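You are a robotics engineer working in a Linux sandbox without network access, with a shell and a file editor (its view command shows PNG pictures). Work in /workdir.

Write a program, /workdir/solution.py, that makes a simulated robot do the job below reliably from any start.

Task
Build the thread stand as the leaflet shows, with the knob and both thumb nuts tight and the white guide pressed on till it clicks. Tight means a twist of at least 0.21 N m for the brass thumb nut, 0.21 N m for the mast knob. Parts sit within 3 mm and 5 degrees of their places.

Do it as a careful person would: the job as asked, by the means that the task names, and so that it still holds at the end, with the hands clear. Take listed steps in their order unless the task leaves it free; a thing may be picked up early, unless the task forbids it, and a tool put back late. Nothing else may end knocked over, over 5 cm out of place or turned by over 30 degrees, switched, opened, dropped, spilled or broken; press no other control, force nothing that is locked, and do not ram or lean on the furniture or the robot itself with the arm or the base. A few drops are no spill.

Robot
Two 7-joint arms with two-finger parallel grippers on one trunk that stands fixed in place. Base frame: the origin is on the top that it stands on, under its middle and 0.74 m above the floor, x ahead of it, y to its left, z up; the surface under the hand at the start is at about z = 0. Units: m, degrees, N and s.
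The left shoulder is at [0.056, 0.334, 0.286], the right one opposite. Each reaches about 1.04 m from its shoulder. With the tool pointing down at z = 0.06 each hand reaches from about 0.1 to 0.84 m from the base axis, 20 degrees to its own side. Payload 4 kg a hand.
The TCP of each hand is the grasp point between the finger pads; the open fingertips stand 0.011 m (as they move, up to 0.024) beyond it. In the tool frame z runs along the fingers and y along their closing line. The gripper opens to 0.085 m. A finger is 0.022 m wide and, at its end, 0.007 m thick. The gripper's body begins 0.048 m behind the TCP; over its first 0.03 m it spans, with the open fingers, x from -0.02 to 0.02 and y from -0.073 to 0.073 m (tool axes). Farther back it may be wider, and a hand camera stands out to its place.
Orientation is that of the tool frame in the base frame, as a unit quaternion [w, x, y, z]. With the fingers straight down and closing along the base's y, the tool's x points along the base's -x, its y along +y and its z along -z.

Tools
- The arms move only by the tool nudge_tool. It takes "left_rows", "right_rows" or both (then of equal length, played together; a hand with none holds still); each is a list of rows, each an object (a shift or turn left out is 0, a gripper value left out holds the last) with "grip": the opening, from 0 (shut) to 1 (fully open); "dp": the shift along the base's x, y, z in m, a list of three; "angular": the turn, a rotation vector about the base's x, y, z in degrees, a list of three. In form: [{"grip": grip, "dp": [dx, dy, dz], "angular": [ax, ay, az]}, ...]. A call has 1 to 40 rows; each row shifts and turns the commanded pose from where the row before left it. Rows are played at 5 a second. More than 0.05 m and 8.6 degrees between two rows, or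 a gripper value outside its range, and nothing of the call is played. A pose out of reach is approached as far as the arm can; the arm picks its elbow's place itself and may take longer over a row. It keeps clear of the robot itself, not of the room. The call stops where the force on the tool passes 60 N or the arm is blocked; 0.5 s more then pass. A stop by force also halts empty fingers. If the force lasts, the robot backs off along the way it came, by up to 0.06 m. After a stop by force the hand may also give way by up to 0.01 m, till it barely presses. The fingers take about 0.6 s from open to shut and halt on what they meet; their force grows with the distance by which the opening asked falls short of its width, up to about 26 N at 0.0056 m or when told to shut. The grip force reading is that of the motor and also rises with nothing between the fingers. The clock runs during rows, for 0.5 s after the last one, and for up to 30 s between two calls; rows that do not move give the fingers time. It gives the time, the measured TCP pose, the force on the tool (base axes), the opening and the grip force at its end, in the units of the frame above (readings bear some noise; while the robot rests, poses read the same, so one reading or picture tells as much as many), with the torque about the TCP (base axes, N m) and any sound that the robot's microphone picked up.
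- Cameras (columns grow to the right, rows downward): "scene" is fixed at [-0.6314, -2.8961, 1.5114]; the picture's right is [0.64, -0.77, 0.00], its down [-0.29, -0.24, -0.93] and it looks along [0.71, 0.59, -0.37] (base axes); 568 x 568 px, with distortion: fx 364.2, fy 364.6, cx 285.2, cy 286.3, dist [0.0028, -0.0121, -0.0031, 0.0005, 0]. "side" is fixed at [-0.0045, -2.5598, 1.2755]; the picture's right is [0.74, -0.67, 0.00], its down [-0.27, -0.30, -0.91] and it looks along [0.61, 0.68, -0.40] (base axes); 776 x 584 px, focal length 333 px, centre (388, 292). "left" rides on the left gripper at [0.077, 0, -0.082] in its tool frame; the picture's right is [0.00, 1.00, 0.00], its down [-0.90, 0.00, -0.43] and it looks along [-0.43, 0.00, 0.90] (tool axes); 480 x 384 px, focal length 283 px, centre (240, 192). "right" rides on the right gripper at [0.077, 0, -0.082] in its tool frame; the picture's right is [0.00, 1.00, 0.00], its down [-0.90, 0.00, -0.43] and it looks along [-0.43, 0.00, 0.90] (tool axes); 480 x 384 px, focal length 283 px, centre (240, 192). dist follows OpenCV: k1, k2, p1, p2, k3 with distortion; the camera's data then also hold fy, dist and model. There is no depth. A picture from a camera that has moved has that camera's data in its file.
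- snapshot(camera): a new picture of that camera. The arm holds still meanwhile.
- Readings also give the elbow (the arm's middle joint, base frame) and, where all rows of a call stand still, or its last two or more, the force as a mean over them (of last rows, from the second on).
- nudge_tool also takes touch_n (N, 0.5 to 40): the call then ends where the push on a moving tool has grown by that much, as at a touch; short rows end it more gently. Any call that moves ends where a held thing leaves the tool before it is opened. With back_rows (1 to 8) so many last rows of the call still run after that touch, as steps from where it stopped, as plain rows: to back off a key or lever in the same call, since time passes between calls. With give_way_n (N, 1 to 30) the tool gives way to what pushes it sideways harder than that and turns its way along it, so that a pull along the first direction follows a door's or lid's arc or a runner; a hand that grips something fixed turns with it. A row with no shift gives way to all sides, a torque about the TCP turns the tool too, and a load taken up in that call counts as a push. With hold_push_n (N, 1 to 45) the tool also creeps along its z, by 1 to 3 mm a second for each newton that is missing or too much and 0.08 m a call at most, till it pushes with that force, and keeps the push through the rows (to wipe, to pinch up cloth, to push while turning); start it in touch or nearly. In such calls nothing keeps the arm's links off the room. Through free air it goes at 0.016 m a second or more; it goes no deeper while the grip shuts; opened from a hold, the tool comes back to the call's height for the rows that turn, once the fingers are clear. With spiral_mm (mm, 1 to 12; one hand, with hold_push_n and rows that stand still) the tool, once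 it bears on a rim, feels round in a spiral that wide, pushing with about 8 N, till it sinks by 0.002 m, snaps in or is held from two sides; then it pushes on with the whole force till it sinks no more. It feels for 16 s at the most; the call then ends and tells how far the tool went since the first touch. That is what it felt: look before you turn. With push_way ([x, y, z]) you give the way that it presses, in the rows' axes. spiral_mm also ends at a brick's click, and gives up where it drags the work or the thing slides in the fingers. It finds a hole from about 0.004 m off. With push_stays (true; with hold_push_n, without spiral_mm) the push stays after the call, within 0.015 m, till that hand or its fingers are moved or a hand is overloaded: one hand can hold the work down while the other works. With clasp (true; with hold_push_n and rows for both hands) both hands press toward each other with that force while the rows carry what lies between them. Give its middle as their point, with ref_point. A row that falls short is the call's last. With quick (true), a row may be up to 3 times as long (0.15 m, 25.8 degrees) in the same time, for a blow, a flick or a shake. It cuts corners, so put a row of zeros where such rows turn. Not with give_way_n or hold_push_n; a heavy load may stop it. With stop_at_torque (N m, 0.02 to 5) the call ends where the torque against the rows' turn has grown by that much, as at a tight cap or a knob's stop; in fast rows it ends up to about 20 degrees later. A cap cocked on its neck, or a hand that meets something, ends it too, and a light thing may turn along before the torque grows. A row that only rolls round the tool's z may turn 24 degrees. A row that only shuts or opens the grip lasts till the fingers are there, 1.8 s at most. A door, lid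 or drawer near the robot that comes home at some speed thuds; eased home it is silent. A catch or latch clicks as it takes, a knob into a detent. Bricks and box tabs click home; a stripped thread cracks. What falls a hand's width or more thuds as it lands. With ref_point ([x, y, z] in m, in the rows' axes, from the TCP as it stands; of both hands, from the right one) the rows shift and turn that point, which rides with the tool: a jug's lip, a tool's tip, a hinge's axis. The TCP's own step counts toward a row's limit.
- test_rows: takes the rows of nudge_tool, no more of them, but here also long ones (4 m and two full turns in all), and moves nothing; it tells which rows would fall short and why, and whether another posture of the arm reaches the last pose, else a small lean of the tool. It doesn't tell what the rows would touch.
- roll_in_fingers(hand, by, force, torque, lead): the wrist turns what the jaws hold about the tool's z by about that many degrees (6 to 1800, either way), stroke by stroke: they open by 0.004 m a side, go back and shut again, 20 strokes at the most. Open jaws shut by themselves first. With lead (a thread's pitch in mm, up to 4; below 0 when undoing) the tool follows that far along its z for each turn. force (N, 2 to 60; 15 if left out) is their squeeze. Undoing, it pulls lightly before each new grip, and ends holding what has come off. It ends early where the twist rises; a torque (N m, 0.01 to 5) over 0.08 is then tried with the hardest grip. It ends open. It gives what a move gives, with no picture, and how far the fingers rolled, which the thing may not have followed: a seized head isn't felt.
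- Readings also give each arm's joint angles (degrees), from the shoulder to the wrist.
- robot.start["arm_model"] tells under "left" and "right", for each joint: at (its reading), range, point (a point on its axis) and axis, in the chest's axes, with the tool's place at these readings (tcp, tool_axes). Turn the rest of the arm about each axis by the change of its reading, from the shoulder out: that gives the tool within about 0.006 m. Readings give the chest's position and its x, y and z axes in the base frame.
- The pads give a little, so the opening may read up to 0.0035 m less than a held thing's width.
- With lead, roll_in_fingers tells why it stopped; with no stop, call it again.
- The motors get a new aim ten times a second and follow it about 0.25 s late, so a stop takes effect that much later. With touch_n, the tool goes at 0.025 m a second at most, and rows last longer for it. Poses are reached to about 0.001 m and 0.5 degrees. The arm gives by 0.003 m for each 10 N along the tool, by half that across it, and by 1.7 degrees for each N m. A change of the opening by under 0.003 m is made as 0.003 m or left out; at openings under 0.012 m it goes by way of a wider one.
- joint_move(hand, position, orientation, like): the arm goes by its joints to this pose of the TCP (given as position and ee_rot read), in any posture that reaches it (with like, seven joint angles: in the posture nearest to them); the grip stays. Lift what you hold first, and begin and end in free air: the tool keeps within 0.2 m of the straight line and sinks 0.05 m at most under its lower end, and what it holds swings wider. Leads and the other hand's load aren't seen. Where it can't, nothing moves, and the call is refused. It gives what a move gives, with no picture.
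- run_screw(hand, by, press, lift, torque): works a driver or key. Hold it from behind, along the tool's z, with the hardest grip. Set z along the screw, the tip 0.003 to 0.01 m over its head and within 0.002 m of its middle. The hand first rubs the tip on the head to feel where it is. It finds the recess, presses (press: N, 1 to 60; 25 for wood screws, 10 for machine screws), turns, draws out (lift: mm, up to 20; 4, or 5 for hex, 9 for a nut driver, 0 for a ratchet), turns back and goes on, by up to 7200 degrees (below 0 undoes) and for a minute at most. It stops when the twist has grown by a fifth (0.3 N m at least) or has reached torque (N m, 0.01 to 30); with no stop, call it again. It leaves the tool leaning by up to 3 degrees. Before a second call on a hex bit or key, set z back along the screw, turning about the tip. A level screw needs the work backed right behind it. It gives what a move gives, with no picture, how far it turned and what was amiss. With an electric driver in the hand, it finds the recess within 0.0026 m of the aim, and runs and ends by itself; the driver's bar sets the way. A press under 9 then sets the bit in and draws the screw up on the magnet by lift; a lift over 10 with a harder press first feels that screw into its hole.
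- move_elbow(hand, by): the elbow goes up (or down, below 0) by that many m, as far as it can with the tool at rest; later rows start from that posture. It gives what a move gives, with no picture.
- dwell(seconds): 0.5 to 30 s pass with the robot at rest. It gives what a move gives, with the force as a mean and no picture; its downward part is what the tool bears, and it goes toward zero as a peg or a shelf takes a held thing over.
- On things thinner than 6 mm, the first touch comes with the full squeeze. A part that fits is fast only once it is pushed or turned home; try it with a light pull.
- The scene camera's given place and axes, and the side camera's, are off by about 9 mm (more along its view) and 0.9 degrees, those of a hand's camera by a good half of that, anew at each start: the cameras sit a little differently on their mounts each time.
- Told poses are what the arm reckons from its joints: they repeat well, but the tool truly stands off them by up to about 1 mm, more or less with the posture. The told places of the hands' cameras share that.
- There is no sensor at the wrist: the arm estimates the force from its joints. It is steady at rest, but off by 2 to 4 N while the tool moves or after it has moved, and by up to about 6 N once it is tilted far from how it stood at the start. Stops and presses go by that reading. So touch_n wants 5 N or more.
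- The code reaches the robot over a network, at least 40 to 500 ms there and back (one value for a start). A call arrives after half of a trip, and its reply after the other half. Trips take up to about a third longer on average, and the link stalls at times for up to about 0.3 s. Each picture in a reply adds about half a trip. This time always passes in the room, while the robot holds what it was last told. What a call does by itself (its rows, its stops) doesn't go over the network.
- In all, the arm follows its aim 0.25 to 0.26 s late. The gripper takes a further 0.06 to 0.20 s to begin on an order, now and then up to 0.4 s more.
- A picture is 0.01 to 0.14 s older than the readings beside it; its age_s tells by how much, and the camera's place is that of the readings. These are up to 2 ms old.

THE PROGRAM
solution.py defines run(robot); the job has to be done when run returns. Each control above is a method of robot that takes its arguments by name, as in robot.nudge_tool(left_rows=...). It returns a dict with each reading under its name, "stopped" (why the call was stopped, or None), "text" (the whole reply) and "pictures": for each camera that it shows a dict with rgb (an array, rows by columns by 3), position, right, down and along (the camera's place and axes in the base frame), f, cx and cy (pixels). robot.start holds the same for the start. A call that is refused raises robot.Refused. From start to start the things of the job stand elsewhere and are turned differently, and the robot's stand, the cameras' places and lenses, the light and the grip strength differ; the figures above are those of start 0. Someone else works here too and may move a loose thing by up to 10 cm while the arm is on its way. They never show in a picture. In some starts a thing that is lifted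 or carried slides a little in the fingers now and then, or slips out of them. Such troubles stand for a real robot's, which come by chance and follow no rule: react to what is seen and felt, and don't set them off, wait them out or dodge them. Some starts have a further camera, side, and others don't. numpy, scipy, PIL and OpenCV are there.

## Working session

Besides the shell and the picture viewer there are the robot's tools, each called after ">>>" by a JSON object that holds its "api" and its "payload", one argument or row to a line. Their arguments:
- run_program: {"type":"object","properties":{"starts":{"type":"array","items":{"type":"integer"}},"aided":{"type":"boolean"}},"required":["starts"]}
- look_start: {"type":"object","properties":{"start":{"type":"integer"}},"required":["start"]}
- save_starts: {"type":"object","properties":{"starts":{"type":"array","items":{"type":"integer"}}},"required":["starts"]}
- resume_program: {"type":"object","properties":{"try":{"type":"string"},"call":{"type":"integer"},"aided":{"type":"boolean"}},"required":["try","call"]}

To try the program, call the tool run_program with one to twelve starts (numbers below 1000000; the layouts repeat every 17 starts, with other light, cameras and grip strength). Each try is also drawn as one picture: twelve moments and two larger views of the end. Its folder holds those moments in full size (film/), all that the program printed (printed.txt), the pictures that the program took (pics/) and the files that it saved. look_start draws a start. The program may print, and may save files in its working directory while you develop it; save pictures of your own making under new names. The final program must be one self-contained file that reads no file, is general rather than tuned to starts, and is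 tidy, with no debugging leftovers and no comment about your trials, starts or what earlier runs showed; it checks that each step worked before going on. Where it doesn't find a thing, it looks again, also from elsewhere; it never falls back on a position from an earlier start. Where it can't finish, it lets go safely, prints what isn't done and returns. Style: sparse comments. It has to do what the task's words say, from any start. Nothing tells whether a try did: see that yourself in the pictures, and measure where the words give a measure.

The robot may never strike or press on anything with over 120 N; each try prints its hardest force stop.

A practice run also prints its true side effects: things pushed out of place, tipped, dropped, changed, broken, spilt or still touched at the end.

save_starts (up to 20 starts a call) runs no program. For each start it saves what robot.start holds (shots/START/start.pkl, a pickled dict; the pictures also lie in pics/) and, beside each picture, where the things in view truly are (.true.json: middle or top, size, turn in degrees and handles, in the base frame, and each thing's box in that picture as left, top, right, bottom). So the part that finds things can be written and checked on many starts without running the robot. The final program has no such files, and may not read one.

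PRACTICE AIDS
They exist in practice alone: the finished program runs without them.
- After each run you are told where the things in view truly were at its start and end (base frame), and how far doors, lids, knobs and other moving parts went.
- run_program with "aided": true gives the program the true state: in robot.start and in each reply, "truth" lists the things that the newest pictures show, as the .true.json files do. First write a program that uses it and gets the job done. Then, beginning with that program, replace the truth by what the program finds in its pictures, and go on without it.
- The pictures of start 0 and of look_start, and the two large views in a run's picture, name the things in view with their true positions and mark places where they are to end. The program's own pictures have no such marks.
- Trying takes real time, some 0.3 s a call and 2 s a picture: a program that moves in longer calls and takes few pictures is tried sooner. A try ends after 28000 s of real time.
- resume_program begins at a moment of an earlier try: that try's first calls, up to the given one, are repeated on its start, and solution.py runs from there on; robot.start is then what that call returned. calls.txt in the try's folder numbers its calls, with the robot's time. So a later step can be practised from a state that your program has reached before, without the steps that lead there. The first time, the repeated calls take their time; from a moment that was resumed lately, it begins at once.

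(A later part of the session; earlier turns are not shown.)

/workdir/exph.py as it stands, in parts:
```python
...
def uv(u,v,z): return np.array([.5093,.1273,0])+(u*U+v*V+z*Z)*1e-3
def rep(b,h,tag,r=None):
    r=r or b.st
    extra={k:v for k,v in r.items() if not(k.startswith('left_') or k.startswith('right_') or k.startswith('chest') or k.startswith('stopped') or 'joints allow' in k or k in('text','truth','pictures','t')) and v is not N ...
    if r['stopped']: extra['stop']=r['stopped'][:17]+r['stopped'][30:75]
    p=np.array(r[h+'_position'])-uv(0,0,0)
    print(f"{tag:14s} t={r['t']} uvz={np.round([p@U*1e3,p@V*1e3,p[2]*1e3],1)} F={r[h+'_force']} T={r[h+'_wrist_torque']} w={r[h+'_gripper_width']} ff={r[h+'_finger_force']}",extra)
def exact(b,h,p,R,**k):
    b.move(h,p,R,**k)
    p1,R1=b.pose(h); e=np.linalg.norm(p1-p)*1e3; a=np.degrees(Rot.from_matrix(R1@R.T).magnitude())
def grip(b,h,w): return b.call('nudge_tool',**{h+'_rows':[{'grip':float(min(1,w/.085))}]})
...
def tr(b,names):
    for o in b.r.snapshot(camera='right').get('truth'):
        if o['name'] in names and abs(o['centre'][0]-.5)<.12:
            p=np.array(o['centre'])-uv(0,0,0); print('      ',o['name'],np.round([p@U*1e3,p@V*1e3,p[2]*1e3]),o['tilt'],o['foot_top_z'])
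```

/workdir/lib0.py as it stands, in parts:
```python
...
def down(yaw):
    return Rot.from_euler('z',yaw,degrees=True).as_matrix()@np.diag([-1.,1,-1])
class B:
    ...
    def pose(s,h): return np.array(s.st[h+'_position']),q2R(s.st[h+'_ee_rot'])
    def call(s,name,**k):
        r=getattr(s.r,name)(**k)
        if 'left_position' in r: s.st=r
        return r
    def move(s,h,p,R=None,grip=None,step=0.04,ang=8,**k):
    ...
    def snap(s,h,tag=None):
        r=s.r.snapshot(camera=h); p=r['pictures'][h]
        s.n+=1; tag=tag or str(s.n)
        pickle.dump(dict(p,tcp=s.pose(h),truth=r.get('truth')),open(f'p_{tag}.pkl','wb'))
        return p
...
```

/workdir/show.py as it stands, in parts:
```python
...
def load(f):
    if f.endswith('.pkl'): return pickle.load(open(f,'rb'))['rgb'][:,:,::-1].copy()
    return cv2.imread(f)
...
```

```bash
cd /workdir && cat lib0.py exph.py exp2.py
```

```text
import numpy as np, cv2, pickle
from scipy.spatial.transform import Rotation as Rot
def q2R(q): return Rot.from_quat([q[1],q[2],q[3],q[0]]).as_matrix()
def R2q(R):
    x,y,z,w=Rot.from_matrix(R).as_quat(); return [float(w),float(x),float(y),float(z)]
CAM_P=np.array([0.077,0,-0.082]); 
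_a=np.array([-0.43,0,0.9]);_a/=np.linalg.norm(_a)
CAM_R=np.column_stack([[0,1,0],np.cross(_a,[0,1,0]),_a])
def cam_pose(eye,target,up=(0,0,1)):
    eye=np.array(eye,float); a=np.array(target,float)-eye; a/=np.linalg.norm(a)
    r=np.cross(a,up); r/=np.linalg.norm(r); d=np.cross(a,r)
    R=np.column_stack([r,d,a])@CAM_R.T
    return eye-R@CAM_P,R
def down(yaw):
    return Rot.from_euler('z',yaw,degrees=True).as_matrix()@np.diag([-1.,1,-1])
class B:
    def __init__(s,robot): s.r=robot; s.st=robot.start; s.n=0; s.log=[]
    def pose(s,h): return np.array(s.st[h+'_position']),q2R(s.st[h+'_ee_rot'])
    def call(s,name,**k):
        r=getattr(s.r,name)(**k)
        if 'left_position' in r: s.st=r
        return r
    def move(s,h,p,R=None,grip=None,step=0.04,ang=8,**k):
        p0,R0=s.pose(h)
        if R is None: R=R0
        d=np.array(p)-p0; w=Rot.from_matrix(R@R0.T).as_rotvec(degrees=True)
        n=int(max(1,np.ceil(np.linalg.norm(d)/step),np.ceil(np.linalg.norm(w)/ang)))
        row={'dp':(d/n).tolist(),'angular':(w/n).tolist()}
        if grip is not None: row['grip']=grip
        while n>0:
            r=s.call('nudge_tool',**{h+'_rows':[row]*min(n,40)},**k); n-=40
        return r
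    def jm(s,h,p,R,**k):
        try: return s.call('joint_move',hand=h,position=list(map(float,p)),orientation=R2q(R),**k)
        except s.r.Refused as e: print('REFUSED',e)
    def snap(s,h,tag=None):
        r=s.r.snapshot(camera=h); p=r['pictures'][h]
        s.n+=1; tag=tag or str(s.n)
        pickle.dump(dict(p,tcp=s.pose(h),truth=r.get('truth')),open(f'p_{tag}.pkl','wb'))
        return p
def rot(a,t):
    K=np.array([[0,-a[2],a[1]],[a[2],0,-a[0]],[-a[1],a[0],0]])
    return np.eye(3)+np.sin(t)*K+(1-np.cos(t))*K@K
SH={'left':np.array([0.06,0.33,0.286]),'right':np.array([0.06,-0.33,0.286])}
def az(h,p): return np.degrees(np.arctan2(p[1]-SH[h][1],p[0]-SH[h][0]))
def like(h,p,R):
    z=R[:,2]; w=np.array(p)-0.3095*z-SH[h]
    a=np.arctan2(w[1],w[0]); r=np.hypot(w[0],w[1]); d=min(np.linalg.norm(w),0.7345); L1,L2=0.4208,0.3143
    q4=np.pi-np.arccos((L1**2+L2**2-d*d)/(2*L1*L2)); q2=np.arctan2(r,w[2])-np.arccos((L1**2+d*d-L2**2)/(2*L1*d))
    F=rot([0,0,1],a)@rot([0,1,0],q2+q4)
    M=F.T@R@np.diag([-1,-1,1])
    q5,q6,q7=Rot.from_matrix(M).as_euler('ZYZ')
    s=1 if h=='left' else -1
    return np.degrees([-s*a,q2,0,q4,s*q5,q6,s*q7]).tolist()
def go(b,h,p,R):
    q=like(h,p,R); r=b.jm(h,p,R,like=q)
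    print(h,np.round(p,3),np.round(q),r and (r['t'],r[h+'_joint angles']))
    return r
def view(b,h,target,yaw,dist,tilt=0,lean=0,tag=None):
    R=down(yaw)@rot([0,1,0],np.radians(tilt))
    a=R@rot([0,1,0],np.radians(lean))@CAM_R[:,2]
    p=np.array(target)-dist*a-R@CAM_P
    if go(b,h,p,R): b.snap(h,tag)
def aim(b,h,target,azim,elev,dist,tag,roll=0):
    """camera looks toward azim, down by elev, camera on top of the hand"""
    a=np.array([np.cos(np.radians(elev))*np.cos(np.radians(azim)),np.cos(np.radians(elev))*np.sin(np.radians(azim)),-np.sin(np.radians(elev))])
    up=np.array([np.cos(np.radians(azim)),np.sin(np.radians(azim)),0])*np.sin(np.radians(elev))+[0,0,np.cos(np.radians(elev))]
    p,R=cam_pose(np.array(target)-dist*a,target,rot(a,np.radians(roll))@up)
    if go(b,h,p,R): b.snap(h,tag)
def tip(w): return 0.011+np.sqrt(.0575**2-(w/2-.0055)**2)-.044
U=np.array([np.cos(np.radians(44.87)),np.sin(np.radians(44.87)),0]); V=np.cross([0,0,1],U); Z=np.array([0,0,1.])
def uv(u,v,z): return np.array([.5093,.1273,0])+(u*U+v*V+z*Z)*1e-3
def rep(b,h,tag,r=None):
    r=r or b.st
    extra={k:v for k,v in r.items() if not(k.startswith('left_') or k.startswith('right_') or k.startswith('chest') or k.startswith('stopped') or 'joints allow' in k or k in('text','truth','pictures','t')) and v is not None}
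    if r['stopped']: extra['stop']=r['stopped'][:17]+r['stopped'][30:75]
    p=np.array(r[h+'_position'])-uv(0,0,0)
    print(f"{tag:14s} t={r['t']} uvz={np.round([p@U*1e3,p@V*1e3,p[2]*1e3],1)} F={r[h+'_force']} T={r[h+'_wrist_torque']} w={r[h+'_gripper_width']} ff={r[h+'_finger_force']}",extra)
def exact(b,h,p,R,**k):
    b.move(h,p,R,**k)
    p1,R1=b.pose(h); e=np.linalg.norm(p1-p)*1e3; a=np.degrees(Rot.from_matrix(R1@R.T).magnitude())
def grip(b,h,w): return b.call('nudge_tool',**{h+'_rows':[{'grip':float(min(1,w/.085))}]})
def shift(b,h,d,step=.04,**k):
    n=int(np.ceil(np.linalg.norm(d)/step)); return b.call('nudge_tool',**{h+'_rows':[{'dp':(np.array(d)/n).tolist()}]*n},**k)
def pick(b,h,p,R,w,tag,hi=.15,extra=.016):
    q=b.pose(h)[0]; b.move(h,[q[0],q[1],max(q[2],hi)])
    b.move(h,[p[0],p[1],hi],R,grip=min(1,(w+extra)/.085))
    exact(b,h,p+.03*Z,R)
    rep(b,h,tag+' down',shift(b,h,-.03*Z,touch_n=8))
    rep(b,h,tag+' shut',grip(b,h,0)); b.snap(h,'r_'+tag+'_grip')
    rep(b,h,tag+' lift',b.move(h,[p[0],p[1],hi]))
def put(b,h,p,R,travel,tag,hi=.15,touch=7):
    b.move(h,[p[0],p[1],hi],R)
    exact(b,h,p,R); b.snap(h,'r_'+tag+'_hover'); rep(b,h,tag+' hover')
    rep(b,h,tag+' in',shift(b,h,-travel*Z,step=.004,touch_n=touch))
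def leave(b,h,w,tag,hi=.15):
    rep(b,h,tag+' open',grip(b,h,w)); q=b.pose(h)[0]; b.move(h,[q[0],q[1],hi])
def tr(b,names):
    for o in b.r.snapshot(camera='right').get('truth'):
        if o['name'] in names and abs(o['centre'][0]-.5)<.12:
            p=np.array(o['centre'])-uv(0,0,0); print('      ',o['name'],np.round([p@U*1e3,p@V*1e3,p[2]*1e3]),o['tilt'],o['foot_top_z'])
def run(robot):
    b=B(robot); h='right'
    r=b.call('nudge_tool',right_rows=[{}]*5,hold_push_n=6); rep(b,h,'push',r)
    for k in range(2):
        r=b.call('nudge_tool',right_rows=[{'angular':[0,0,-20]}]*3,hold_push_n=6,stop_at_torque=.3); rep(b,h,'turn',r)
    for k in range(5):
        r=b.call('roll_in_fingers',hand=h,by=720,lead=1,torque=.3,force=20); rep(b,h,'roll',r)
        print([l for l in r['text'].split('\n') if not l.startswith(('left','right_','chest','t:'))])
        tr(b,['brass thumb nut','tension spring','thread stand base'])
        b.snap(h,f'r_roll{k}')
        if 'twist' in r['text']: break
    leave(b,h,.045,'nut')
    b.move(h,uv(0,-52,150),down(135),grip=0)
    exact(b,h,uv(0,-52,64+24),down(135))
    rep(b,h,'press6',shift(b,h,-.02*Z,step=.003,touch_n=6))
    for f in (12,20,28,36,44):
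        r=b.call('nudge_tool',right_rows=[{}]*8,hold_push_n=f); rep(b,h,f'hold{f}',r)
        if 'click' in r['text']: break
    leave(b,h,0,'press'); tr(b,['china guide'])
```

```bash
cd /workdir && cat vis0.py ov.py show.py crop.py
```

```text
from lib0 import *
from scipy.optimize import least_squares
from scipy.ndimage import map_coordinates
import glob
np.set_printoptions(precision=4,suppress=True,linewidth=170)
def ortho(M):
    U,_,V=np.linalg.svd(M); return U@V
class Cam:
    def __init__(s,p,fix=np.zeros(6)):
        s.p=p; s.rgb=p['rgb']; s.f=p['f']; s.c=np.array([p['cx'],p['cy']])-0.5
        s.R0=ortho(np.column_stack([p['right'],p['down'],p['along']])); s.t0=np.array(p['position']); s.set(fix)
    def set(s,fix):
        s.t=s.t0+s.R0@fix[:3]; s.R=s.R0@Rot.from_rotvec(fix[3:6]).as_matrix(); return s
    def proj(s,P):
        q=(np.asarray(P)-s.t)@s.R; return s.f*q[...,:2]/q[...,2:]+s.c
    def ray(s,uv):
        uv=np.asarray(uv,float); d=np.concatenate([(uv-s.c)/s.f,np.ones(uv.shape[:-1]+(1,))],-1)@s.R.T
        return d/np.linalg.norm(d,axis=-1,keepdims=True)
    def onz(s,uv,z):
        d=s.ray(uv); return s.t+d*((z-s.t[2])/d[...,2:])
def Rz(a): return rot([0,0,1],a)
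def plate_edges(cam,pose,a=.105,b=.075,z0=.009,z1=.019,r=.002,n=40):
    R=Rz(pose[2]); o=np.array([pose[0],pose[1],pose[3]]); out=[];nr=[]
    for nx,ny,h,l in((1,0,a,b),(-1,0,a,b),(0,1,b,a),(0,-1,b,a)):
        N=R@[nx,ny,0]; T=R@[-ny,nx,0]; mid=o+N*(h-r)
        side=(cam.t-mid)@N>0
        mid=mid+[0,0,(z0+r) if side else (z1-r)]
        m=np.cross(T,cam.t-mid); m/=np.linalg.norm(m); m*=np.sign(m@N)
        P=mid+r*m+np.linspace(-l+.008,l-.008,n)[:,None]*T
        out.append(P); nr.append(np.tile(m,(n,1)))
    return np.vstack(out),np.vstack(nr)
def sample(img,uv):
    sh=uv.shape[:-1]; u=uv.reshape(-1,2).astype(np.float32)
    return np.stack([map_coordinates(img[...,k],[u[:,1],u[:,0]],order=1,mode='nearest') for k in range(img.shape[2])],-1).reshape(sh+(img.shape[2],))
def find_plate_edges(cam,P,N,w):
    uv=cam.proj(P); n=cam.proj(P+1e-3*N)-uv; 
    t=np.roll(uv,-1,0)-uv; t[39::40]=t[38::40]; t/=np.linalg.norm(t,axis=1)[:,None]; n2=np.c_[t[:,1],-t[:,0]]; n=n2*np.sign((n2*n).sum(1))[:,None]
    s=np.arange(-w-4,w+4.01,.5); img=cam.rgb.astype(np.float32)
    prof=sum(sample(img,uv[:,None]+s[None,:,None]*n[:,None]+k*t[:,None]) for k in(-1.5,-.5,.5,1.5))/4
    d=prof[...,0]-prof[...,1]
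    g=d[:,4:]-d[:,:-4]; g=g[:,6:-6]; k=g.argmax(1)+8; i=np.arange(len(k))
    inn=prof[i,k-6]; out=prof[i,k+6]
    ok=(inn[:,1]>inn[:,0]*1.15)&(out[:,0]>out[:,1]*1.08)&(out[:,1]>out[:,2]*1.15)&(out[:,0]>70)
    idx=k[:,None]+np.arange(-5,6); seg=d[i[:,None],idx]; gr=np.maximum(np.diff(seg,axis=1),0)**2
    pos=(gr*(s[idx][:,1:]-.25)).sum(1)/(gr.sum(1)+1e-9)
    e=uv+pos[:,None]*n
    ok&=(e>5).all(1)&(e<[474,378]).all(1)
    return e,n,ok
def calibrate(cams,pose,free=False,verbose=True):
    x=np.r_[np.zeros(6),pose,0,0,0,0]
    def geo(x,c): return plate_edges(c,np.r_[x[6:9],x[9]],a=.105+x[11],b=.075+x[12])
    for w in(22,8,3,2):
        obs=[]
        for c in cams:
            c.set(x[:6]); obs.append(find_plate_edges(c,*geo(x,c),w))
        def res(x):
            r=[]
            for c,(e,n,ok) in zip(cams,obs):
                c.set(x[:6]); P,_=geo(x,c); r.append((((c.proj(P)-e)*n).sum(1)+x[10])[ok])
            return np.r_[np.concatenate(r),x[9]/(1e-4 if not free else 1e-2),x[10]*1,x[11:13]/(1e-5 if not free else 1e-2)]
        s=least_squares(res,x,loss='soft_l1',f_scale=.3,x_scale=[1e-3]*10+[.3,1e-3,1e-3]); x=s.x
    res(x)
    if verbose:
        print('fix',x[:3]*1e3,np.degrees(x[3:6]),'pose',x[6:8],np.degrees(x[8]),'dz',x[9]*1e3,'bias',x[10],'size',x[11:]*1e3)
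        for c,(e,n,ok) in zip(cams,obs):
            P,_=geo(x,c); r=((c.proj(P)-e)*n).sum(1)+x[10]
            print('   ',[(int(o.sum()),round(float(np.median(q[o])),2) if o.any() else None) for q,o in zip(r.reshape(4,-1),ok.reshape(4,-1))],round(float(np.std(r[ok])),2))
    return x
def L(f,fix=np.zeros(6)): return Cam(pickle.load(open(f,'rb')),fix)
import pickle,glob,sys
exec(open('src/a_head.py').read()); exec(open('src/b_shapes.py').read())
from vis0 import L,sample
from show import mont
np.set_printoptions(precision=4,suppress=True,linewidth=170)
X=pickle.load(open('cal0.pkl','rb'))
def cam(f):
    if not f.endswith('pkl'):
        f=glob.glob(f'runs/00[34]_start0/p_{f}.pkl')[0]
    return L(f,X[f.split('/p_')[1][0]][:6])
def over(c,shape,pose,S=380,margin=1.25,draw=True):
    P,T,N=shape.outline(pose.local(c.t),norm(c.t-pose.p)/c.f*2.5)
    uv=c.proj(pose(P)); m=(uv.min(0)+uv.max(0))/2; w=np.ptp(uv,axis=0).max()*margin+8; k=S/w
    M=np.array([[k,0,S/2-k*m[0]],[0,k,S/2-k*m[1]]])
    im=cv2.warpAffine(c.rgb[:,:,::-1].copy(),M,(S,S),flags=cv2.INTER_CUBIC)
    im=(255*(im/255.)**.7).astype(np.uint8)
    for q,n in zip(uv,N):
        if draw: cv2.circle(im,tuple(np.round((M@[*q,1])*8).astype(int)),7,(0,0,255) if n.any() else (255,100,0),-1,cv2.LINE_AA,3)
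    return im
def measure(make,x0,names,wins=(3,2,1.5,1.5),sig=None):
    """make(x)->(shape,pose); fits x to the edges in the named pictures"""
    cams=[cam(n) for n in names]; x=np.array(x0,float)
    def dist(c,sh,po,e,n):
        P,T,N=sh.outline(po.local(c.t),norm(c.t-po.p)/c.f*.5)
        uv=c.proj(po(P)); t=unit(c.proj(po(P+1e-4*T))-uv)
        d=norm(uv[None]-e[:,None])+10*abs(t@n.T).T
        k=d.argmin(1); nn=np.c_[t[k,1],-t[k,0]]; nn*=np.sign((nn*n).sum(1))[:,None]
        return ((uv[k]-e)*nn).sum(1)
    for w in wins:
        sh,po=make(x); obs=[]
        for c in cams:
            P,T,N=sh.outline(po.local(c.t),norm(c.t-po.p)/c.f*2); uv=c.proj(po(P)); t=unit(c.proj(po(P+1e-4*T))-uv); n=np.c_[t[:,1],-t[:,0]]
            s=np.arange(-w-1,w+1.01,.25); img=np.sqrt(c.rgb.astype(np.float32))
            prof=sum(sample(img,uv[:,None]+s[None,:,None]*n[:,None]+k*t[:,None]) for k in(-1,0,1))/3
            g=norm(prof[:,4:]-prof[:,:-4]); k=g.argmax(1); ok=(g.max(1)>.6)&(k>0)&(k<g.shape[1]-1)&(uv>3).all(1)&(uv<[476,380]).all(1)
            e=uv+s[k+2][:,None]*n; obs.append((uv[ok],n[ok],s[k+2][ok]))
        def f(x):
            sh,po=make(x); return np.concatenate([dist(c,sh,po,uv,n) for c,(uv,n,s) in zip(cams,obs)])
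        f0=f(x); y=np.concatenate([o[2] for o in obs])
        J=np.stack([np.clip(f(x+.2*d)-f0,-1.2,1.2)/.2 for d in np.eye(len(x))],1)
        r=least_squares(lambda d:np.r_[J@d-y,d*.5],0*x,loss='cauchy',f_scale=.4); x=x+r.x
    print(np.round(x,2),'med',np.median(abs(r.fun)).round(2),len(y))
    return x,[over(c,*make(x)) for c in cams]
PL=Pose([0.5093,0.1273,0],turn(EZ,44.87))
import sys,pickle,cv2,numpy as np,glob
def load(f):
    if f.endswith('.pkl'): return pickle.load(open(f,'rb'))['rgb'][:,:,::-1].copy()
    return cv2.imread(f)
def mont(ims,cols,out='v.png'):
    h=max(i.shape[0] for i in ims); w=max(i.shape[1] for i in ims)
    ims=[np.pad(i,((0,h-i.shape[0]),(0,w-i.shape[1]),(0,0))) for i in ims]
    while len(ims)%cols: ims.append(ims[0]*0)
    cv2.imwrite(out,np.vstack([np.hstack(ims[i:i+cols]) for i in range(0,len(ims),cols)]))
if __name__=='__main__':
    cols=int(sys.argv[1]); sc=float(sys.argv[2]); ims=[]
    for f in sys.argv[3:]:
        im=cv2.resize(load(f),None,fx=sc,fy=sc,interpolation=cv2.INTER_CUBIC if sc>1 else cv2.INTER_AREA); cv2.putText(im,f.split('/')[-1][:-4],(3,14),0,.5,(0,255,255),1); ims.append(im)
    mont(ims,cols)
import sys,cv2
from show import *
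# usage: cols size file:x,y,w ...
cols=int(sys.argv[1]); S=int(sys.argv[2]); ims=[]
for a in sys.argv[3:]:
    f,r=a.split(':'); x,y,w=map(int,r.split(','))
    im=np.pad(load(f),((200,200),(200,200),(0,0)))[200+y-w//2:200+y+w//2,200+x-w//2:200+x+w//2]
    ims.append(cv2.resize(im,(S,S),interpolation=cv2.INTER_CUBIC))
mont(ims,cols)
```

```bash
cd /workdir && ls runs runs/003_start0 runs/004_start0 runs/005_start0 runs/006_start0 shots shots/0 shots/0/pics | head -200 | tr '\n' ' '; nproc; free -g; python -c "import sys,cv2,scipy,numpy;print(sys.version,cv2.__version__,scipy.__version__,numpy.__version__)"
```

```text
runs: 002_start0 003_start0 004_start0 005_start0 006_start0  runs/003_start0: calls.txt film film.png p_l_arm_135.pkl p_l_arm_45.pkl p_l_base_0.pkl p_l_base_180.pkl p_l_base_225.pkl p_l_base_90.pkl p_l_knob_0.pkl p_l_knob_90.pkl p_r_base_-20.pkl p_r_base_135.pkl p_r_base_225.pkl p_r_base_290.pkl p_r_base_45.pkl p_r_china_135.pkl p_r_china_225.pkl p_r_china_45.pkl p_r_cone_135.pkl p_r_cone_225.pkl p_r_disc_135.pkl p_r_disc_225.pkl p_r_disc_45.pkl p_r_mast_135.pkl p_r_mast_225.pkl p_r_mast_45.pkl p_r_near_135.pkl p_r_near_225.pkl p_r_near_45.pkl p_r_tilt_225_25.pkl pics printed.txt solution.py  runs/004_start0: calls.txt film film.png p_l_box1.pkl p_l_box2.pkl p_l_c1.pkl p_l_c2.pkl p_l_c3.pkl p_l_far1.pkl p_l_mast1.pkl p_l_mast2.pkl p_l_mast3.pkl p_l_nut1.pkl p_l_pad1.pkl p_r_c1.pkl p_r_c10.pkl p_r_c2.pkl p_r_c3.pkl p_r_c4.pkl p_r_c5.pkl p_r_c6.pkl p_r_c8.pkl p_r_corner.pkl p_r_trunk.pkl pics printed.txt solution.py  runs/005_start0: calls.txt film film.png p_l_disc0_in.pkl p_l_disc1_in.pkl p_l_guide_in.pkl p_l_guide_left.pkl p_l_hand1.pkl p_l_hand2.pkl p_l_nut_in.pkl p_l_spring_in.pkl p_r_disc0_grip.pkl p_r_disc0_hover.pkl p_r_disc1_grip.pkl p_r_disc1_hover.pkl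 p_r_guide_grip.pkl p_r_guide_hover.pkl p_r_nut_grip.pkl p_r_nut_hover.pkl p_r_spring_grip.pkl p_r_spring_hover.pkl pics printed.txt solution.py  runs/006_start0: calls.txt film film.png p_r_roll0.pkl p_r_roll1.pkl p_r_roll2.pkl p_r_roll3.pkl p_r_roll4.pkl pics printed.txt solution.py  shots: 0 1 10 11 12 13 15 16 2 3 5 6 8 9  shots/0: pics start.pkl  shots/0/pics: 000_left.json 000_left.png 000_left.true.json 000_right.json 000_right.png 000_right.true.json 000_scene.json 000_scene.png 000_scene.true.json 000_side.json 000_side.png 000_side.true.json 2
               total        used        free      shared  buff/cache   available
Mem:               3           0           3           0           0           3
Swap:              0           0           0
3.13.15 (main, Aug  5 2026, 12:25:43) [GCC 15.3.0] 4.12.0 1.16.1 2.3.5
```

View /workdir/start0/pics/000_right.png

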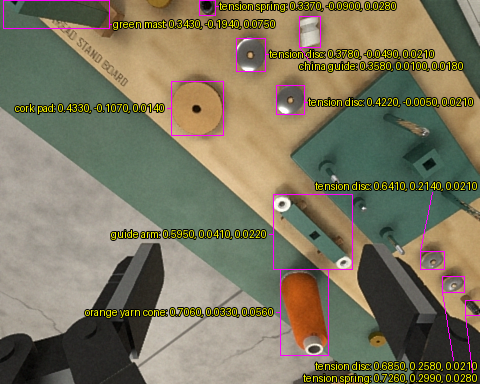

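```bash
cd /workdir && python show.py 3 1 runs/004_start0/p_l_box1.pkl runs/004_start0/p_l_box2.pkl runs/004_start0/p_l_far1.pkl runs/004_start0/p_r_corner.pkl runs/004_start0/p_r_trunk.pkl runs/003_start0/p_r_base_135.pkl runs/003_start0/p_l_base_90.pkl runs/003_start0/p_r_near_135.pkl runs/003_start0/p_l_knob_0.pkl && python - <<'E'
import pickle,json
d=pickle.load(open('shots/0/start.pkl','rb'))
print(d.keys())
for o in json.load(open('shots/0/pics/000_right.true.json'))[:3]: print(o)
E
```

```text
dict_keys(['stopped', 'text', 't', 'left_position', 'left_ee_rot', 'left_force', 'left_wrist_torque', 'left_gripper_width', 'left_finger_force', 'left_joint angles', 'left_elbow', 'right_position', 'right_ee_rot', 'right_force', 'right_wrist_torque', 'right_gripper_width', 'right_finger_force', 'right_joint angles', 'right_elbow', 'chest position', 'chest axes', 'pictures', 'arm_model'])Traceback (most recent call last):
  File "<stdin>", line 4, in <module>
KeyError: slice(None, 3, None)
```

View /workdir/v.png

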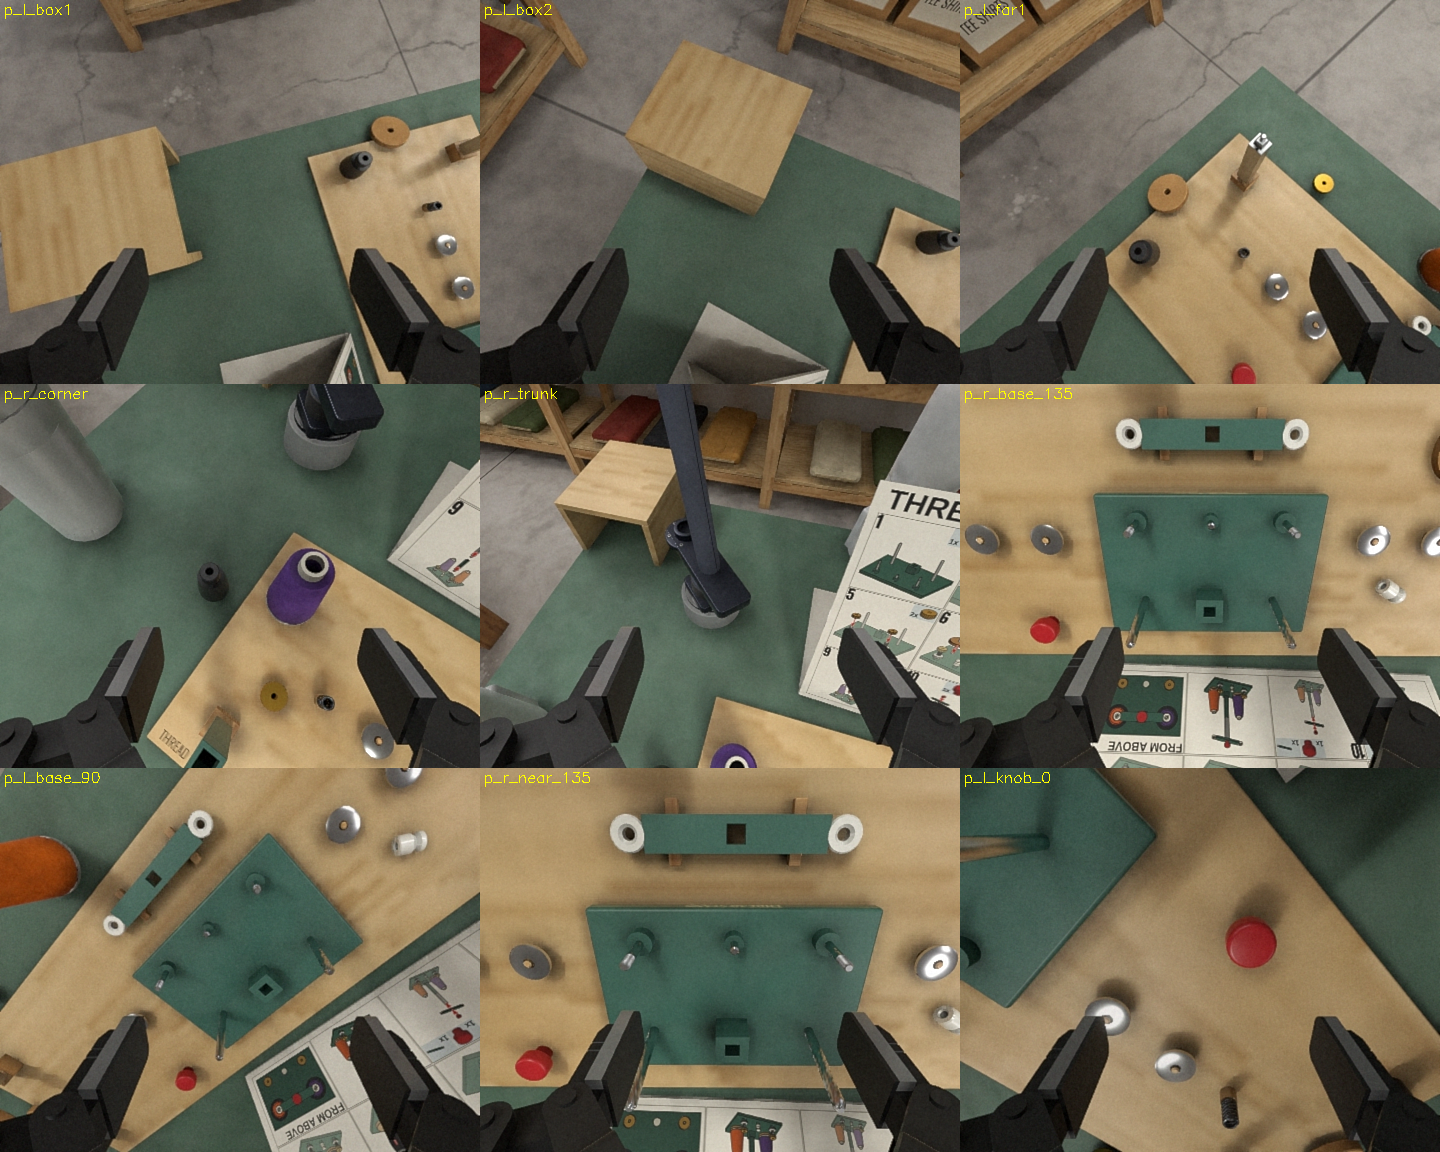

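```bash
cd /workdir && python - <<'E'
import json,glob,numpy as np
t=json.load(open('shots/0/pics/000_scene.true.json')); print(t.keys()); print(t['things'][0] if 'things' in t else t)
E
cat t2.py | head -40; tail -30 runs/006_start0/printed.txt | cut -c1-250
```

```text
dict_keys(['time_s', 'things'])
{'name': 'cone holder', 'centre': [0.194, -0.181, 0.027], 'size': [0.037, 0.035, 0.054], 'yaw': -156.0, 'tilt': 0, 'foot_top_z': [0.0, 0.054], 'box': [61, 342, 67, 350]}
from vis0 import *
R='runs/003_start0/'
X={}
for pat in('p_r_base*','p_r_[bnt]*','p_l_base*'):
  for free in(False,True):
    cams=[L(f) for f in sorted(glob.glob(R+pat))]
    x=calibrate(cams,[0.509,0.127,np.radians(45)],free)
    if not free: X[pat[2]]=x
pickle.dump(X,open('cal0.pkl','wb'))
push           t=140.6 uvz=[-66.1 -52.   92.7] F=[-1.5, -0.5, 5.8] T=[-0.27, -0.05, 0.01] w=0.0273 ff=26.4 {}
turn           t=142.8 uvz=[-66.2 -52.1  92.5] F=[-1.4, -1.1, 6.6] T=[-0.03, -0.01, -0.02] w=0.0273 ff=25.9 {}
turn           t=145.0 uvz=[-66.2 -52.2  92.3] F=[-1.9, -0.9, 4.7] T=[-0.19, -0.09, -0.01] w=0.0273 ff=25.8 {}
roll           t=212.3 uvz=[-65.8 -52.6  91.3] F=[-0.4, 1.0, 0.3] T=[-0.31, -0.03, -0.1] w=0.0416 ff=0.1 {'fingers rolled': 720.0, 'strokes': 6}
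['fingers rolled: 720.0', 'strokes: 6']
       tension spring [-67. -52.  51.] 0 [0.042, 0.06]
roll           t=271.5 uvz=[-65.9 -52.7  90.3] F=[0.0, 0.7, -0.1] T=[-0.28, 0.12, -0.03] w=0.0416 ff=0.0 {'fingers rolled': 720.0, 'strokes': 6}
['fingers rolled: 720.0', 'strokes: 6']
       tension spring [-67. -52.  51.] 0 [0.042, 0.06]
roll           t=341.4 uvz=[-66.2 -52.5  88.5] F=[-0.7, -0.2, -1.4] T=[-0.23, -0.02, -0.31] w=0.0416 ff=0.0 {'fingers rolled': 696.0, 'strokes': 8}
['fingers rolled: 696.0', 'strokes: 8']
       tension spring [-67. -52.  51.] 0 [0.042, 0.06]
roll           t=408.4 uvz=[-66.6 -52.3  88.9] F=[0.8, 1.1, -0.8] T=[-0.18, 0.4, -0.17] w=0.0411 ff=0.1 {'fingers rolled': 461.0, 'strokes': 8}
['fingers rolled: 461.0', 'strokes: 8']
       tension spring [-67. -52.  51.] 0 [0.042, 0.06]
roll           t=478.2 uvz=[-65.4 -52.1  88.6] F=[-1.6, 0.3, 0.2] T=[-0.01, -0.11, 0.05] w=0.0429 ff=0.0 {'fingers rolled': 520.0, 'strokes': 7}
['fingers rolled: 520.0', 'strokes: 7']
       tension spring [-67. -52.  51.] 0 [0.042, 0.06]
nut open       t=479.8 uvz=[-65.4 -52.1  88.5] F=[-1.5, 0.3, 0.2] T=[-0.01, -0.1, 0.05] w=0.0455 ff=0.0 {}
press6         t=487.1 uvz=[  0.8 -52.3  81.8] F=[-0.8, -0.5, 0.7] T=[-0.08, 0.11, -0.12] w=0.0 ff=15.8 {'stop': 'stopped in row 5  the force on the tool changed by as much as '}
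hold12         t=489.3 uvz=[  1.  -52.1  81.5] F=[-3.2, -2.1, 12.4] T=[-0.15, 0.14, -0.08] w=0.0 ff=15.9 {}
hold20         t=491.5 uvz=[  0.8 -52.1  80.4] F=[-5.9, -4.1, 19.7] T=[-0.24, 0.15, -0.09] w=0.0 ff=16.3 {'heard': 'snap'}
hold28         t=493.7 uvz=[  1.  -52.2  80.3] F=[-9.0, -6.8, 28.5] T=[-0.33, 0.22, -0.09] w=0.0 ff=16.1 {}
hold36         t=495.9 uvz=[  1.1 -52.2  80.3] F=[-12.1, -9.7, 37.2] T=[-0.35, 0.31, -0.11] w=0.0 ff=16.3 {}
hold44         t=498.1 uvz=[  1.2 -52.2  80.3] F=[-14.2, -11.4, 42.9] T=[-0.42, 0.36, -0.1] w=0.0 ff=15.7 {}
press open     t=498.9 uvz=[  1.4 -52.2  80.3] F=[-14.1, -11.3, 43.3] T=[-0.42, 0.38, -0.1] w=0.0 ff=16.7 {}
       china guide [  0. -52.  45.] 0 [0.033, 0.057]
```

```bash
cd /workdir && cat > lay.py <<'E'
import json,glob,numpy as np
U=np.array([.7071,.7071]);V=np.array([-.7071,.7071])
def layout(s):
    th={}
    out=[]
    for f in sorted(glob.glob(f'shots/{s}/pics/*.true.json')):
        for o in json.load(open(f))['things']:
            if not any(q['name']==o['name'] and np.allclose(q['centre'],o['centre'],atol=.003) for q in out): out.append(o)
    return out
STARTS=[0,1,2,3,5,6,8,9,10,11,12,13,15,16]
if __name__=='__main__':
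  short={'cone holder':'hold','cork pad':'pad','purple yarn cone':'pur','orange yarn cone':'ora','brass thumb nut':'nut','mast knob':'knob','china guide':'gui'}
  names=set()
  for s in STARTS:
    L=layout(s); c=[o for o in L if o['name']=='thread stand base'][0]['centre']
    names|={o['name'] for o in L}
    line=f's{s}:'
    for k in short:
        for o in L:
            if o['name']==k:
                d=np.array(o['centre'][:2])-c[:2]
                line+=f" {short[k]}({d@U*1e3:.0f},{d@V*1e3:.0f}{',t%d'%o['tilt'] if o['tilt']>2 else ''})"
    print(line)
  print(names)
E
python lay.py
```

```text
Traceback (most recent call last):
  File "/workdir/lay.py", line 15, in <module>
    L=layout(s); c=[o for o in L if o['name']=='thread stand base'][0]['centre']
                   ~~~~~~~~~~~~~~~~~~~~~~~~~~~~~~~~~~~~~~~~~~~~~~~~^^^
IndexError: list index out of range
```

```bash
cd /workdir && python - <<'E'
from lay import *
for s in STARTS: print(s,sorted({o['name'] for o in layout(s)}) if s<2 else [o['name'] for o in layout(s) if 'base' in o['name']])
E
```

```text
0 ['china guide', 'cone holder', 'cork pad', 'green mast', 'guide arm', 'orange yarn cone', 'purple yarn cone', 'silver mast', 'tension disc', 'tension spring']
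1 ['china guide', 'cone holder', 'cork pad', 'green mast', 'guide arm', 'mast knob', 'orange yarn cone', 'purple yarn cone', 'silver mast', 'tension disc', 'tension spring']
2 []
3 ['thread stand base']
5 []
6 []
8 []
9 []
10 []
11 []
12 []
13 ['thread stand base']
15 []
16 []
```

```bash
cd /workdir && cat > lay.py <<'E'
import json,glob,numpy as np
U=np.array([.7071,.7071]);V=np.array([-.7071,.7071])
def layout(s):
    out=[]
    for f in sorted(glob.glob(f'shots/{s}/pics/*.true.json')):
        for o in json.load(open(f))['things']:
            if not any(q['name']==o['name'] and np.allclose(q['centre'],o['centre'],atol=.003) for q in out): out.append(o)
    return out
STARTS=[0,1,2,3,5,6,8,9,10,11,12,13,15,16]
CEN={s:c for ss,c in (((0,1,2),(.509,.127)),((3,6,8,10,11,15),(.474,.092)),((5,12),(.439,.127)),((9,13,16),(.474,.162))) for s in ss}
if __name__=='__main__':
  short={'cone holder':'hold','cork pad':'pad','purple yarn cone':'pur','orange yarn cone':'ora','brass thumb nut':'nut','mast knob':'knob','china guide':'gui'}
  names=set()
  for s in STARTS:
    L=layout(s); c=CEN[s]
    names|={o['name'] for o in L}
    line=f's{s}:'
    for k in short:
        for o in L:
            if o['name']==k:
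                d=np.array(o['centre'][:2])-c[:2]
                line+=f" {short[k]}({d@U*1e3:.0f},{d@V*1e3:.0f}{',t%d'%o['tilt'] if o['tilt']>2 else ''})"
    print(line)
  print(names)
E
python lay.py; cat runs/006_start0/calls.txt | tail -5
```

```text
s0: hold(-441,5) hold(365,59) pad(-219,-112) pad(406,-18,t17) pur(-356,42) ora(73,-206) gui(-190,24,t90)
s1: hold(-444,-110) hold(272,188,t97) pad(331,-212) pur(-224,39) ora(429,73) knob(139,-127) gui(81,106,t90)
s2: hold(-230,100) hold(380,-193) pad(-279,-135) pad(241,93) pur(-429,-8,t11) ora(366,74) gui(92,112,t88)
s3: hold(-419,66) hold(368,40) pad(-226,-158) pad(220,-112) pur(-227,90) ora(305,-220) nut(284,224) gui(-103,-134,t90)
s5: hold(-478,-23) hold(274,-223) pad(424,-134,t10) pur(-398,78) ora(165,-194) nut(324,62) knob(144,64) gui(-88,102,t90)
s6: hold(-420,27,t17) hold(390,-180,t17) pad(-245,-133) pad(102,-221) pur(-283,83) ora(303,88) gui(-151,-136,t88)
s8: hold(264,137,t20) pad(-244,-145) pad(223,46) pur(-457,31) ora(371,144,t13) knob(136,74) gui(-129,-106,t88)
s9: hold(-230,-114) hold(221,-86) pad(-441,-55) pad(180,-203) pur(-368,91) ora(264,222) knob(175,72) gui(-71,100,t90)
s10: hold(-255,30) hold(68,-222) pad(-253,-134) pad(170,-209) pur(-338,89) ora(275,114) gui(-143,75,t90)
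s11: hold(-296,-139) hold(416,136) pad(-410,-139,t14) pad(11,-210) pur(-433,20,t10) ora(371,-42) knob(161,-125) gui(-133,93,t90)
s12: hold(-443,12,t87) hold(368,-157) pad(437,10) pur(-226,47) ora(302,261) nut(-58,-198) knob(157,79)
s13: hold(-334,92) pad(-264,-100) pad(395,124,t17) pur(-496,98,t95) ora(385,13) nut(305,-129) knob(165,51)
s15: hold(-270,30) hold(264,76) pad(-239,-120) pad(-100,-217) pur(-460,60) ora(245,-229) knob(165,-120) gui(-137,62,t90)
s16: hold(-465,-9,t97) hold(235,97) pad(-228,-156) pad(-124,-217) pur(-495,-127,t96) ora(333,15) knob(139,58) gui(44,107,t90)
{'guide arm', 'silver mast', 'cone holder', 'thread stand base', 'cork pad', 'tension disc', 'purple yarn cone', 'orange yarn cone', 'green mast', 'tension spring', 'thread stand leaflet', 'brass thumb nut', 'mast knob', 'china guide'}
129 495.9 s nudge_tool
130 498.1 s nudge_tool
131 498.9 s nudge_tool
132 499.9 s nudge_tool
133 500.0 s snapshot
```

```bash
cd /workdir && cat exp1.py && cat > exp3.py <<'E'
def run(robot):
    b=B(robot); h='right'
    b.move(h,uv(-66,-52,150),down(200),grip=.5)
    exact(b,h,uv(-66,-52,88.5),down(200))
    def tw(deg,n,tag,**k):
        r=b.call('nudge_tool',right_rows=[{'angular':[0,0,-deg/n]}]*n,**k)
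        R=b.pose(h)[1]; print(f"{tag:10s} t={r['t']} yaw={np.degrees(np.arctan2(-R[1,0],-R[0,0])):.1f} z={r['right_position'][2]*1e3:.1f} F={r['right_force']} T={r['right_wrist_torque']} w={r['right_gripper_width']}",r['stopped'] and r['stopped'][:110],r.get('heard'))
    for k in range(2): tw(-10,2,'open-')
    for k in range(4): tw(5,2,'open+')
    rep(b,h,'shut',grip(b,h,0)); b.snap(h,'r_t0')
    for k in range(6): tw(2,2,'grip+')
    tw(20,5,'grip+'); b.snap(h,'r_t1')
    for k in range(6): tw(-2,2,'grip-')
    for k in range(3): tw(-10,3,'grip-')
    tw(-60,5,'grip-')
    for k in range(4): tw(48,4,'stop.25',stop_at_torque=.25)
    for k in range(2): tw(24,12,'stop.35',stop_at_torque=.35)
    b.snap(h,'r_t2')
    rep(b,h,'open',grip(b,h,.042))
    tw(-96,4,'back')
    for k in range(2): tw(48,4,'free.1',stop_at_torque=.1)
    tr(b,['brass thumb nut','tension spring','thread stand base'])
    b.move(h,uv(-66,-52,150))
E
cat lib0.py exph.py exp3.py > solution.py
```

```text
def tip(w): return 0.011+np.sqrt(.0575**2-(w/2-.0055)**2)-.044
U=np.array([np.cos(np.radians(44.87)),np.sin(np.radians(44.87)),0]); V=np.cross([0,0,1],U); Z=np.array([0,0,1.])
def uv(u,v,z): return np.array([.5093,.1273,0])+(u*U+v*V+z*Z)*1e-3
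def rep(b,h,tag,r=None):
    r=r or b.st
    extra={k:v for k,v in r.items() if not(k.startswith('left_') or k.startswith('right_') or k.startswith('chest') or k in('text','truth','pictures','t')) and v is not None}
    p=np.array(r[h+'_position'])-uv(0,0,0)
    print(f"{tag:14s} t={r['t']} uvz={np.round([p@U*1e3,p@V*1e3,p[2]*1e3],1)} F={r[h+'_force']} T={r[h+'_wrist_torque']} w={r[h+'_gripper_width']} ff={r[h+'_finger_force']}",extra)
def exact(b,h,p,R,**k):
    b.move(h,p,R,**k)
    p1,R1=b.pose(h); e=np.linalg.norm(p1-p)*1e3; a=np.degrees(Rot.from_matrix(R1@R.T).magnitude())
    b.move(h,p,R)
    p1,R1=b.pose(h); print(f'   reach err {e:.2f}mm {a:.2f}deg -> {np.linalg.norm(p1-p)*1e3:.2f} {np.degrees(Rot.from_matrix(R1@R.T).magnitude()):.2f}')
def grip(b,h,w): return b.call('nudge_tool',**{h+'_rows':[{'grip':float(min(1,w/.085))}]})
def shift(b,h,d,step=.04,**k):
    n=int(np.ceil(np.linalg.norm(d)/step)); return b.call('nudge_tool',**{h+'_rows':[{'dp':(np.array(d)/n).tolist()}]*n},**k)
def pick(b,h,p,R,w,tag,hi=.15,extra=.016):
    q=b.pose(h)[0]; b.move(h,[q[0],q[1],max(q[2],hi)])
    b.move(h,[p[0],p[1],hi],R,grip=min(1,(w+extra)/.085))
    exact(b,h,p+.03*Z,R)
    rep(b,h,tag+' down',shift(b,h,-.03*Z,touch_n=8))
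    rep(b,h,tag+' shut',grip(b,h,0)); b.snap(h,'r_'+tag+'_grip')
    rep(b,h,tag+' lift',b.move(h,[p[0],p[1],hi]))
def put(b,h,p,R,travel,tag,hi=.15,touch=7):
    b.move(h,[p[0],p[1],hi],R)
    exact(b,h,p,R); b.snap(h,'r_'+tag+'_hover'); rep(b,h,tag+' hover')
    rep(b,h,tag+' in',shift(b,h,-travel*Z,step=.004,touch_n=touch)); b.snap('left','l_'+tag+'_in')
def leave(b,h,w,tag,hi=.15):
    rep(b,h,tag+' open',grip(b,h,w)); q=b.pose(h)[0]; b.move(h,[q[0],q[1],hi])
def tr(b,names):
    for o in b.r.snapshot(camera='right').get('truth'):
        if o['name'] in names:
            p=np.array(o['centre'])-uv(0,0,0); print('      ',o['name'],np.round([p@U*1e3,p@V*1e3,p[2]*1e3]),o['tilt'],o['foot_top_z'])
def run(robot):
    b=B(robot); h='right'
    b.move('right',b.pose('right')[0]+[0,0,.04])
    go(b,'left',[0.55,0.33,0.33],down(30))
    b.move('right',[.42,0,.25],down(225))
    p,R=cam_pose([0.66,0.33,0.2],uv(-30,-20,60)); go(b,'left',p,R)
    b.move('right',uv(0,-40,150),down(135)); b.snap('left','l_hand1')
    b.move('right',uv(0,-40,150),down(225)); b.snap('left','l_hand2')
    # guide
    a=np.array([np.cos(np.radians(192.3)),np.sin(np.radians(192.3)),0]); o=np.array([.3694,.0127,.0175]); th=np.radians(55)
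    z=-(a*np.sin(th)+Z*np.cos(th)); x=Z*np.sin(th)-a*np.cos(th); R=np.column_stack([x,np.cross(z,x),z])
    T=o+.002*a+.002*Z; p=T-z*tip(.018)
    pick(b,h,p,R,.018,'guide')
    w=np.array([np.cos(np.radians(-100)),np.sin(np.radians(-100)),0])
    M=np.column_stack([Z,w,np.cross(Z,w)])@np.column_stack([a,Z,np.cross(a,Z)]).T
    for yaw in (0,):
        p2=uv(0,-52,54)+M@(p-o); R2=M@R
    r=b.jm(h,p2+.08*Z,R2,like=like(h,p2,R2)); print(like(h,p2,R2))
    put(b,h,p2,R2,.024,'guide')
    leave(b,h,.03,'guide'); b.snap('left','l_guide_left'); tr(b,['china guide'])
    go(b,h,uv(0,-52,150),down(135)); grip(b,h,0)
    exact(b,h,uv(0,-52,70+24),down(135))
    rep(b,h,'press6',shift(b,h,-.02*Z,step=.003,touch_n=6))
    for f in (6,8,8,8,8):
        rep(b,h,'press',shift(b,h,-.01*Z,step=.002,touch_n=f))
        if b.st['right_force'][2]>42: break
    leave(b,h,0,'press'); tr(b,['china guide'])
    R=down(225)
    for k,u in enumerate((-155,-217)):
        pick(b,h,uv(u,-32,18.5)+tip(.03)*Z,R,.03,f'disc{k}')
        put(b,h,uv(-66,-52,76-1)+tip(.03)*Z,R,.046-.004*k,f'disc{k}')
        leave(b,h,.042,'disc'); tr(b,['tension disc'])
    pick(b,h,uv(-275,-32,25)+tip(.014)*Z,R,.014,'spring')
    put(b,h,uv(-66,-52,76+6)+tip(.014)*Z,R,.038,'spring')
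    leave(b,h,.026,'spring'); tr(b,['tension spring'])
    R=down(135)
    pick(b,h,np.array([.3237,-.1373,.012])+tip(.028)*Z,R,.028,'nut',hi=.18)
    put(b,h,uv(-66,-52,76+3)+tip(.028)*Z,R,.015,'nut',hi=.18)
    tr(b,['brass thumb nut'])
```

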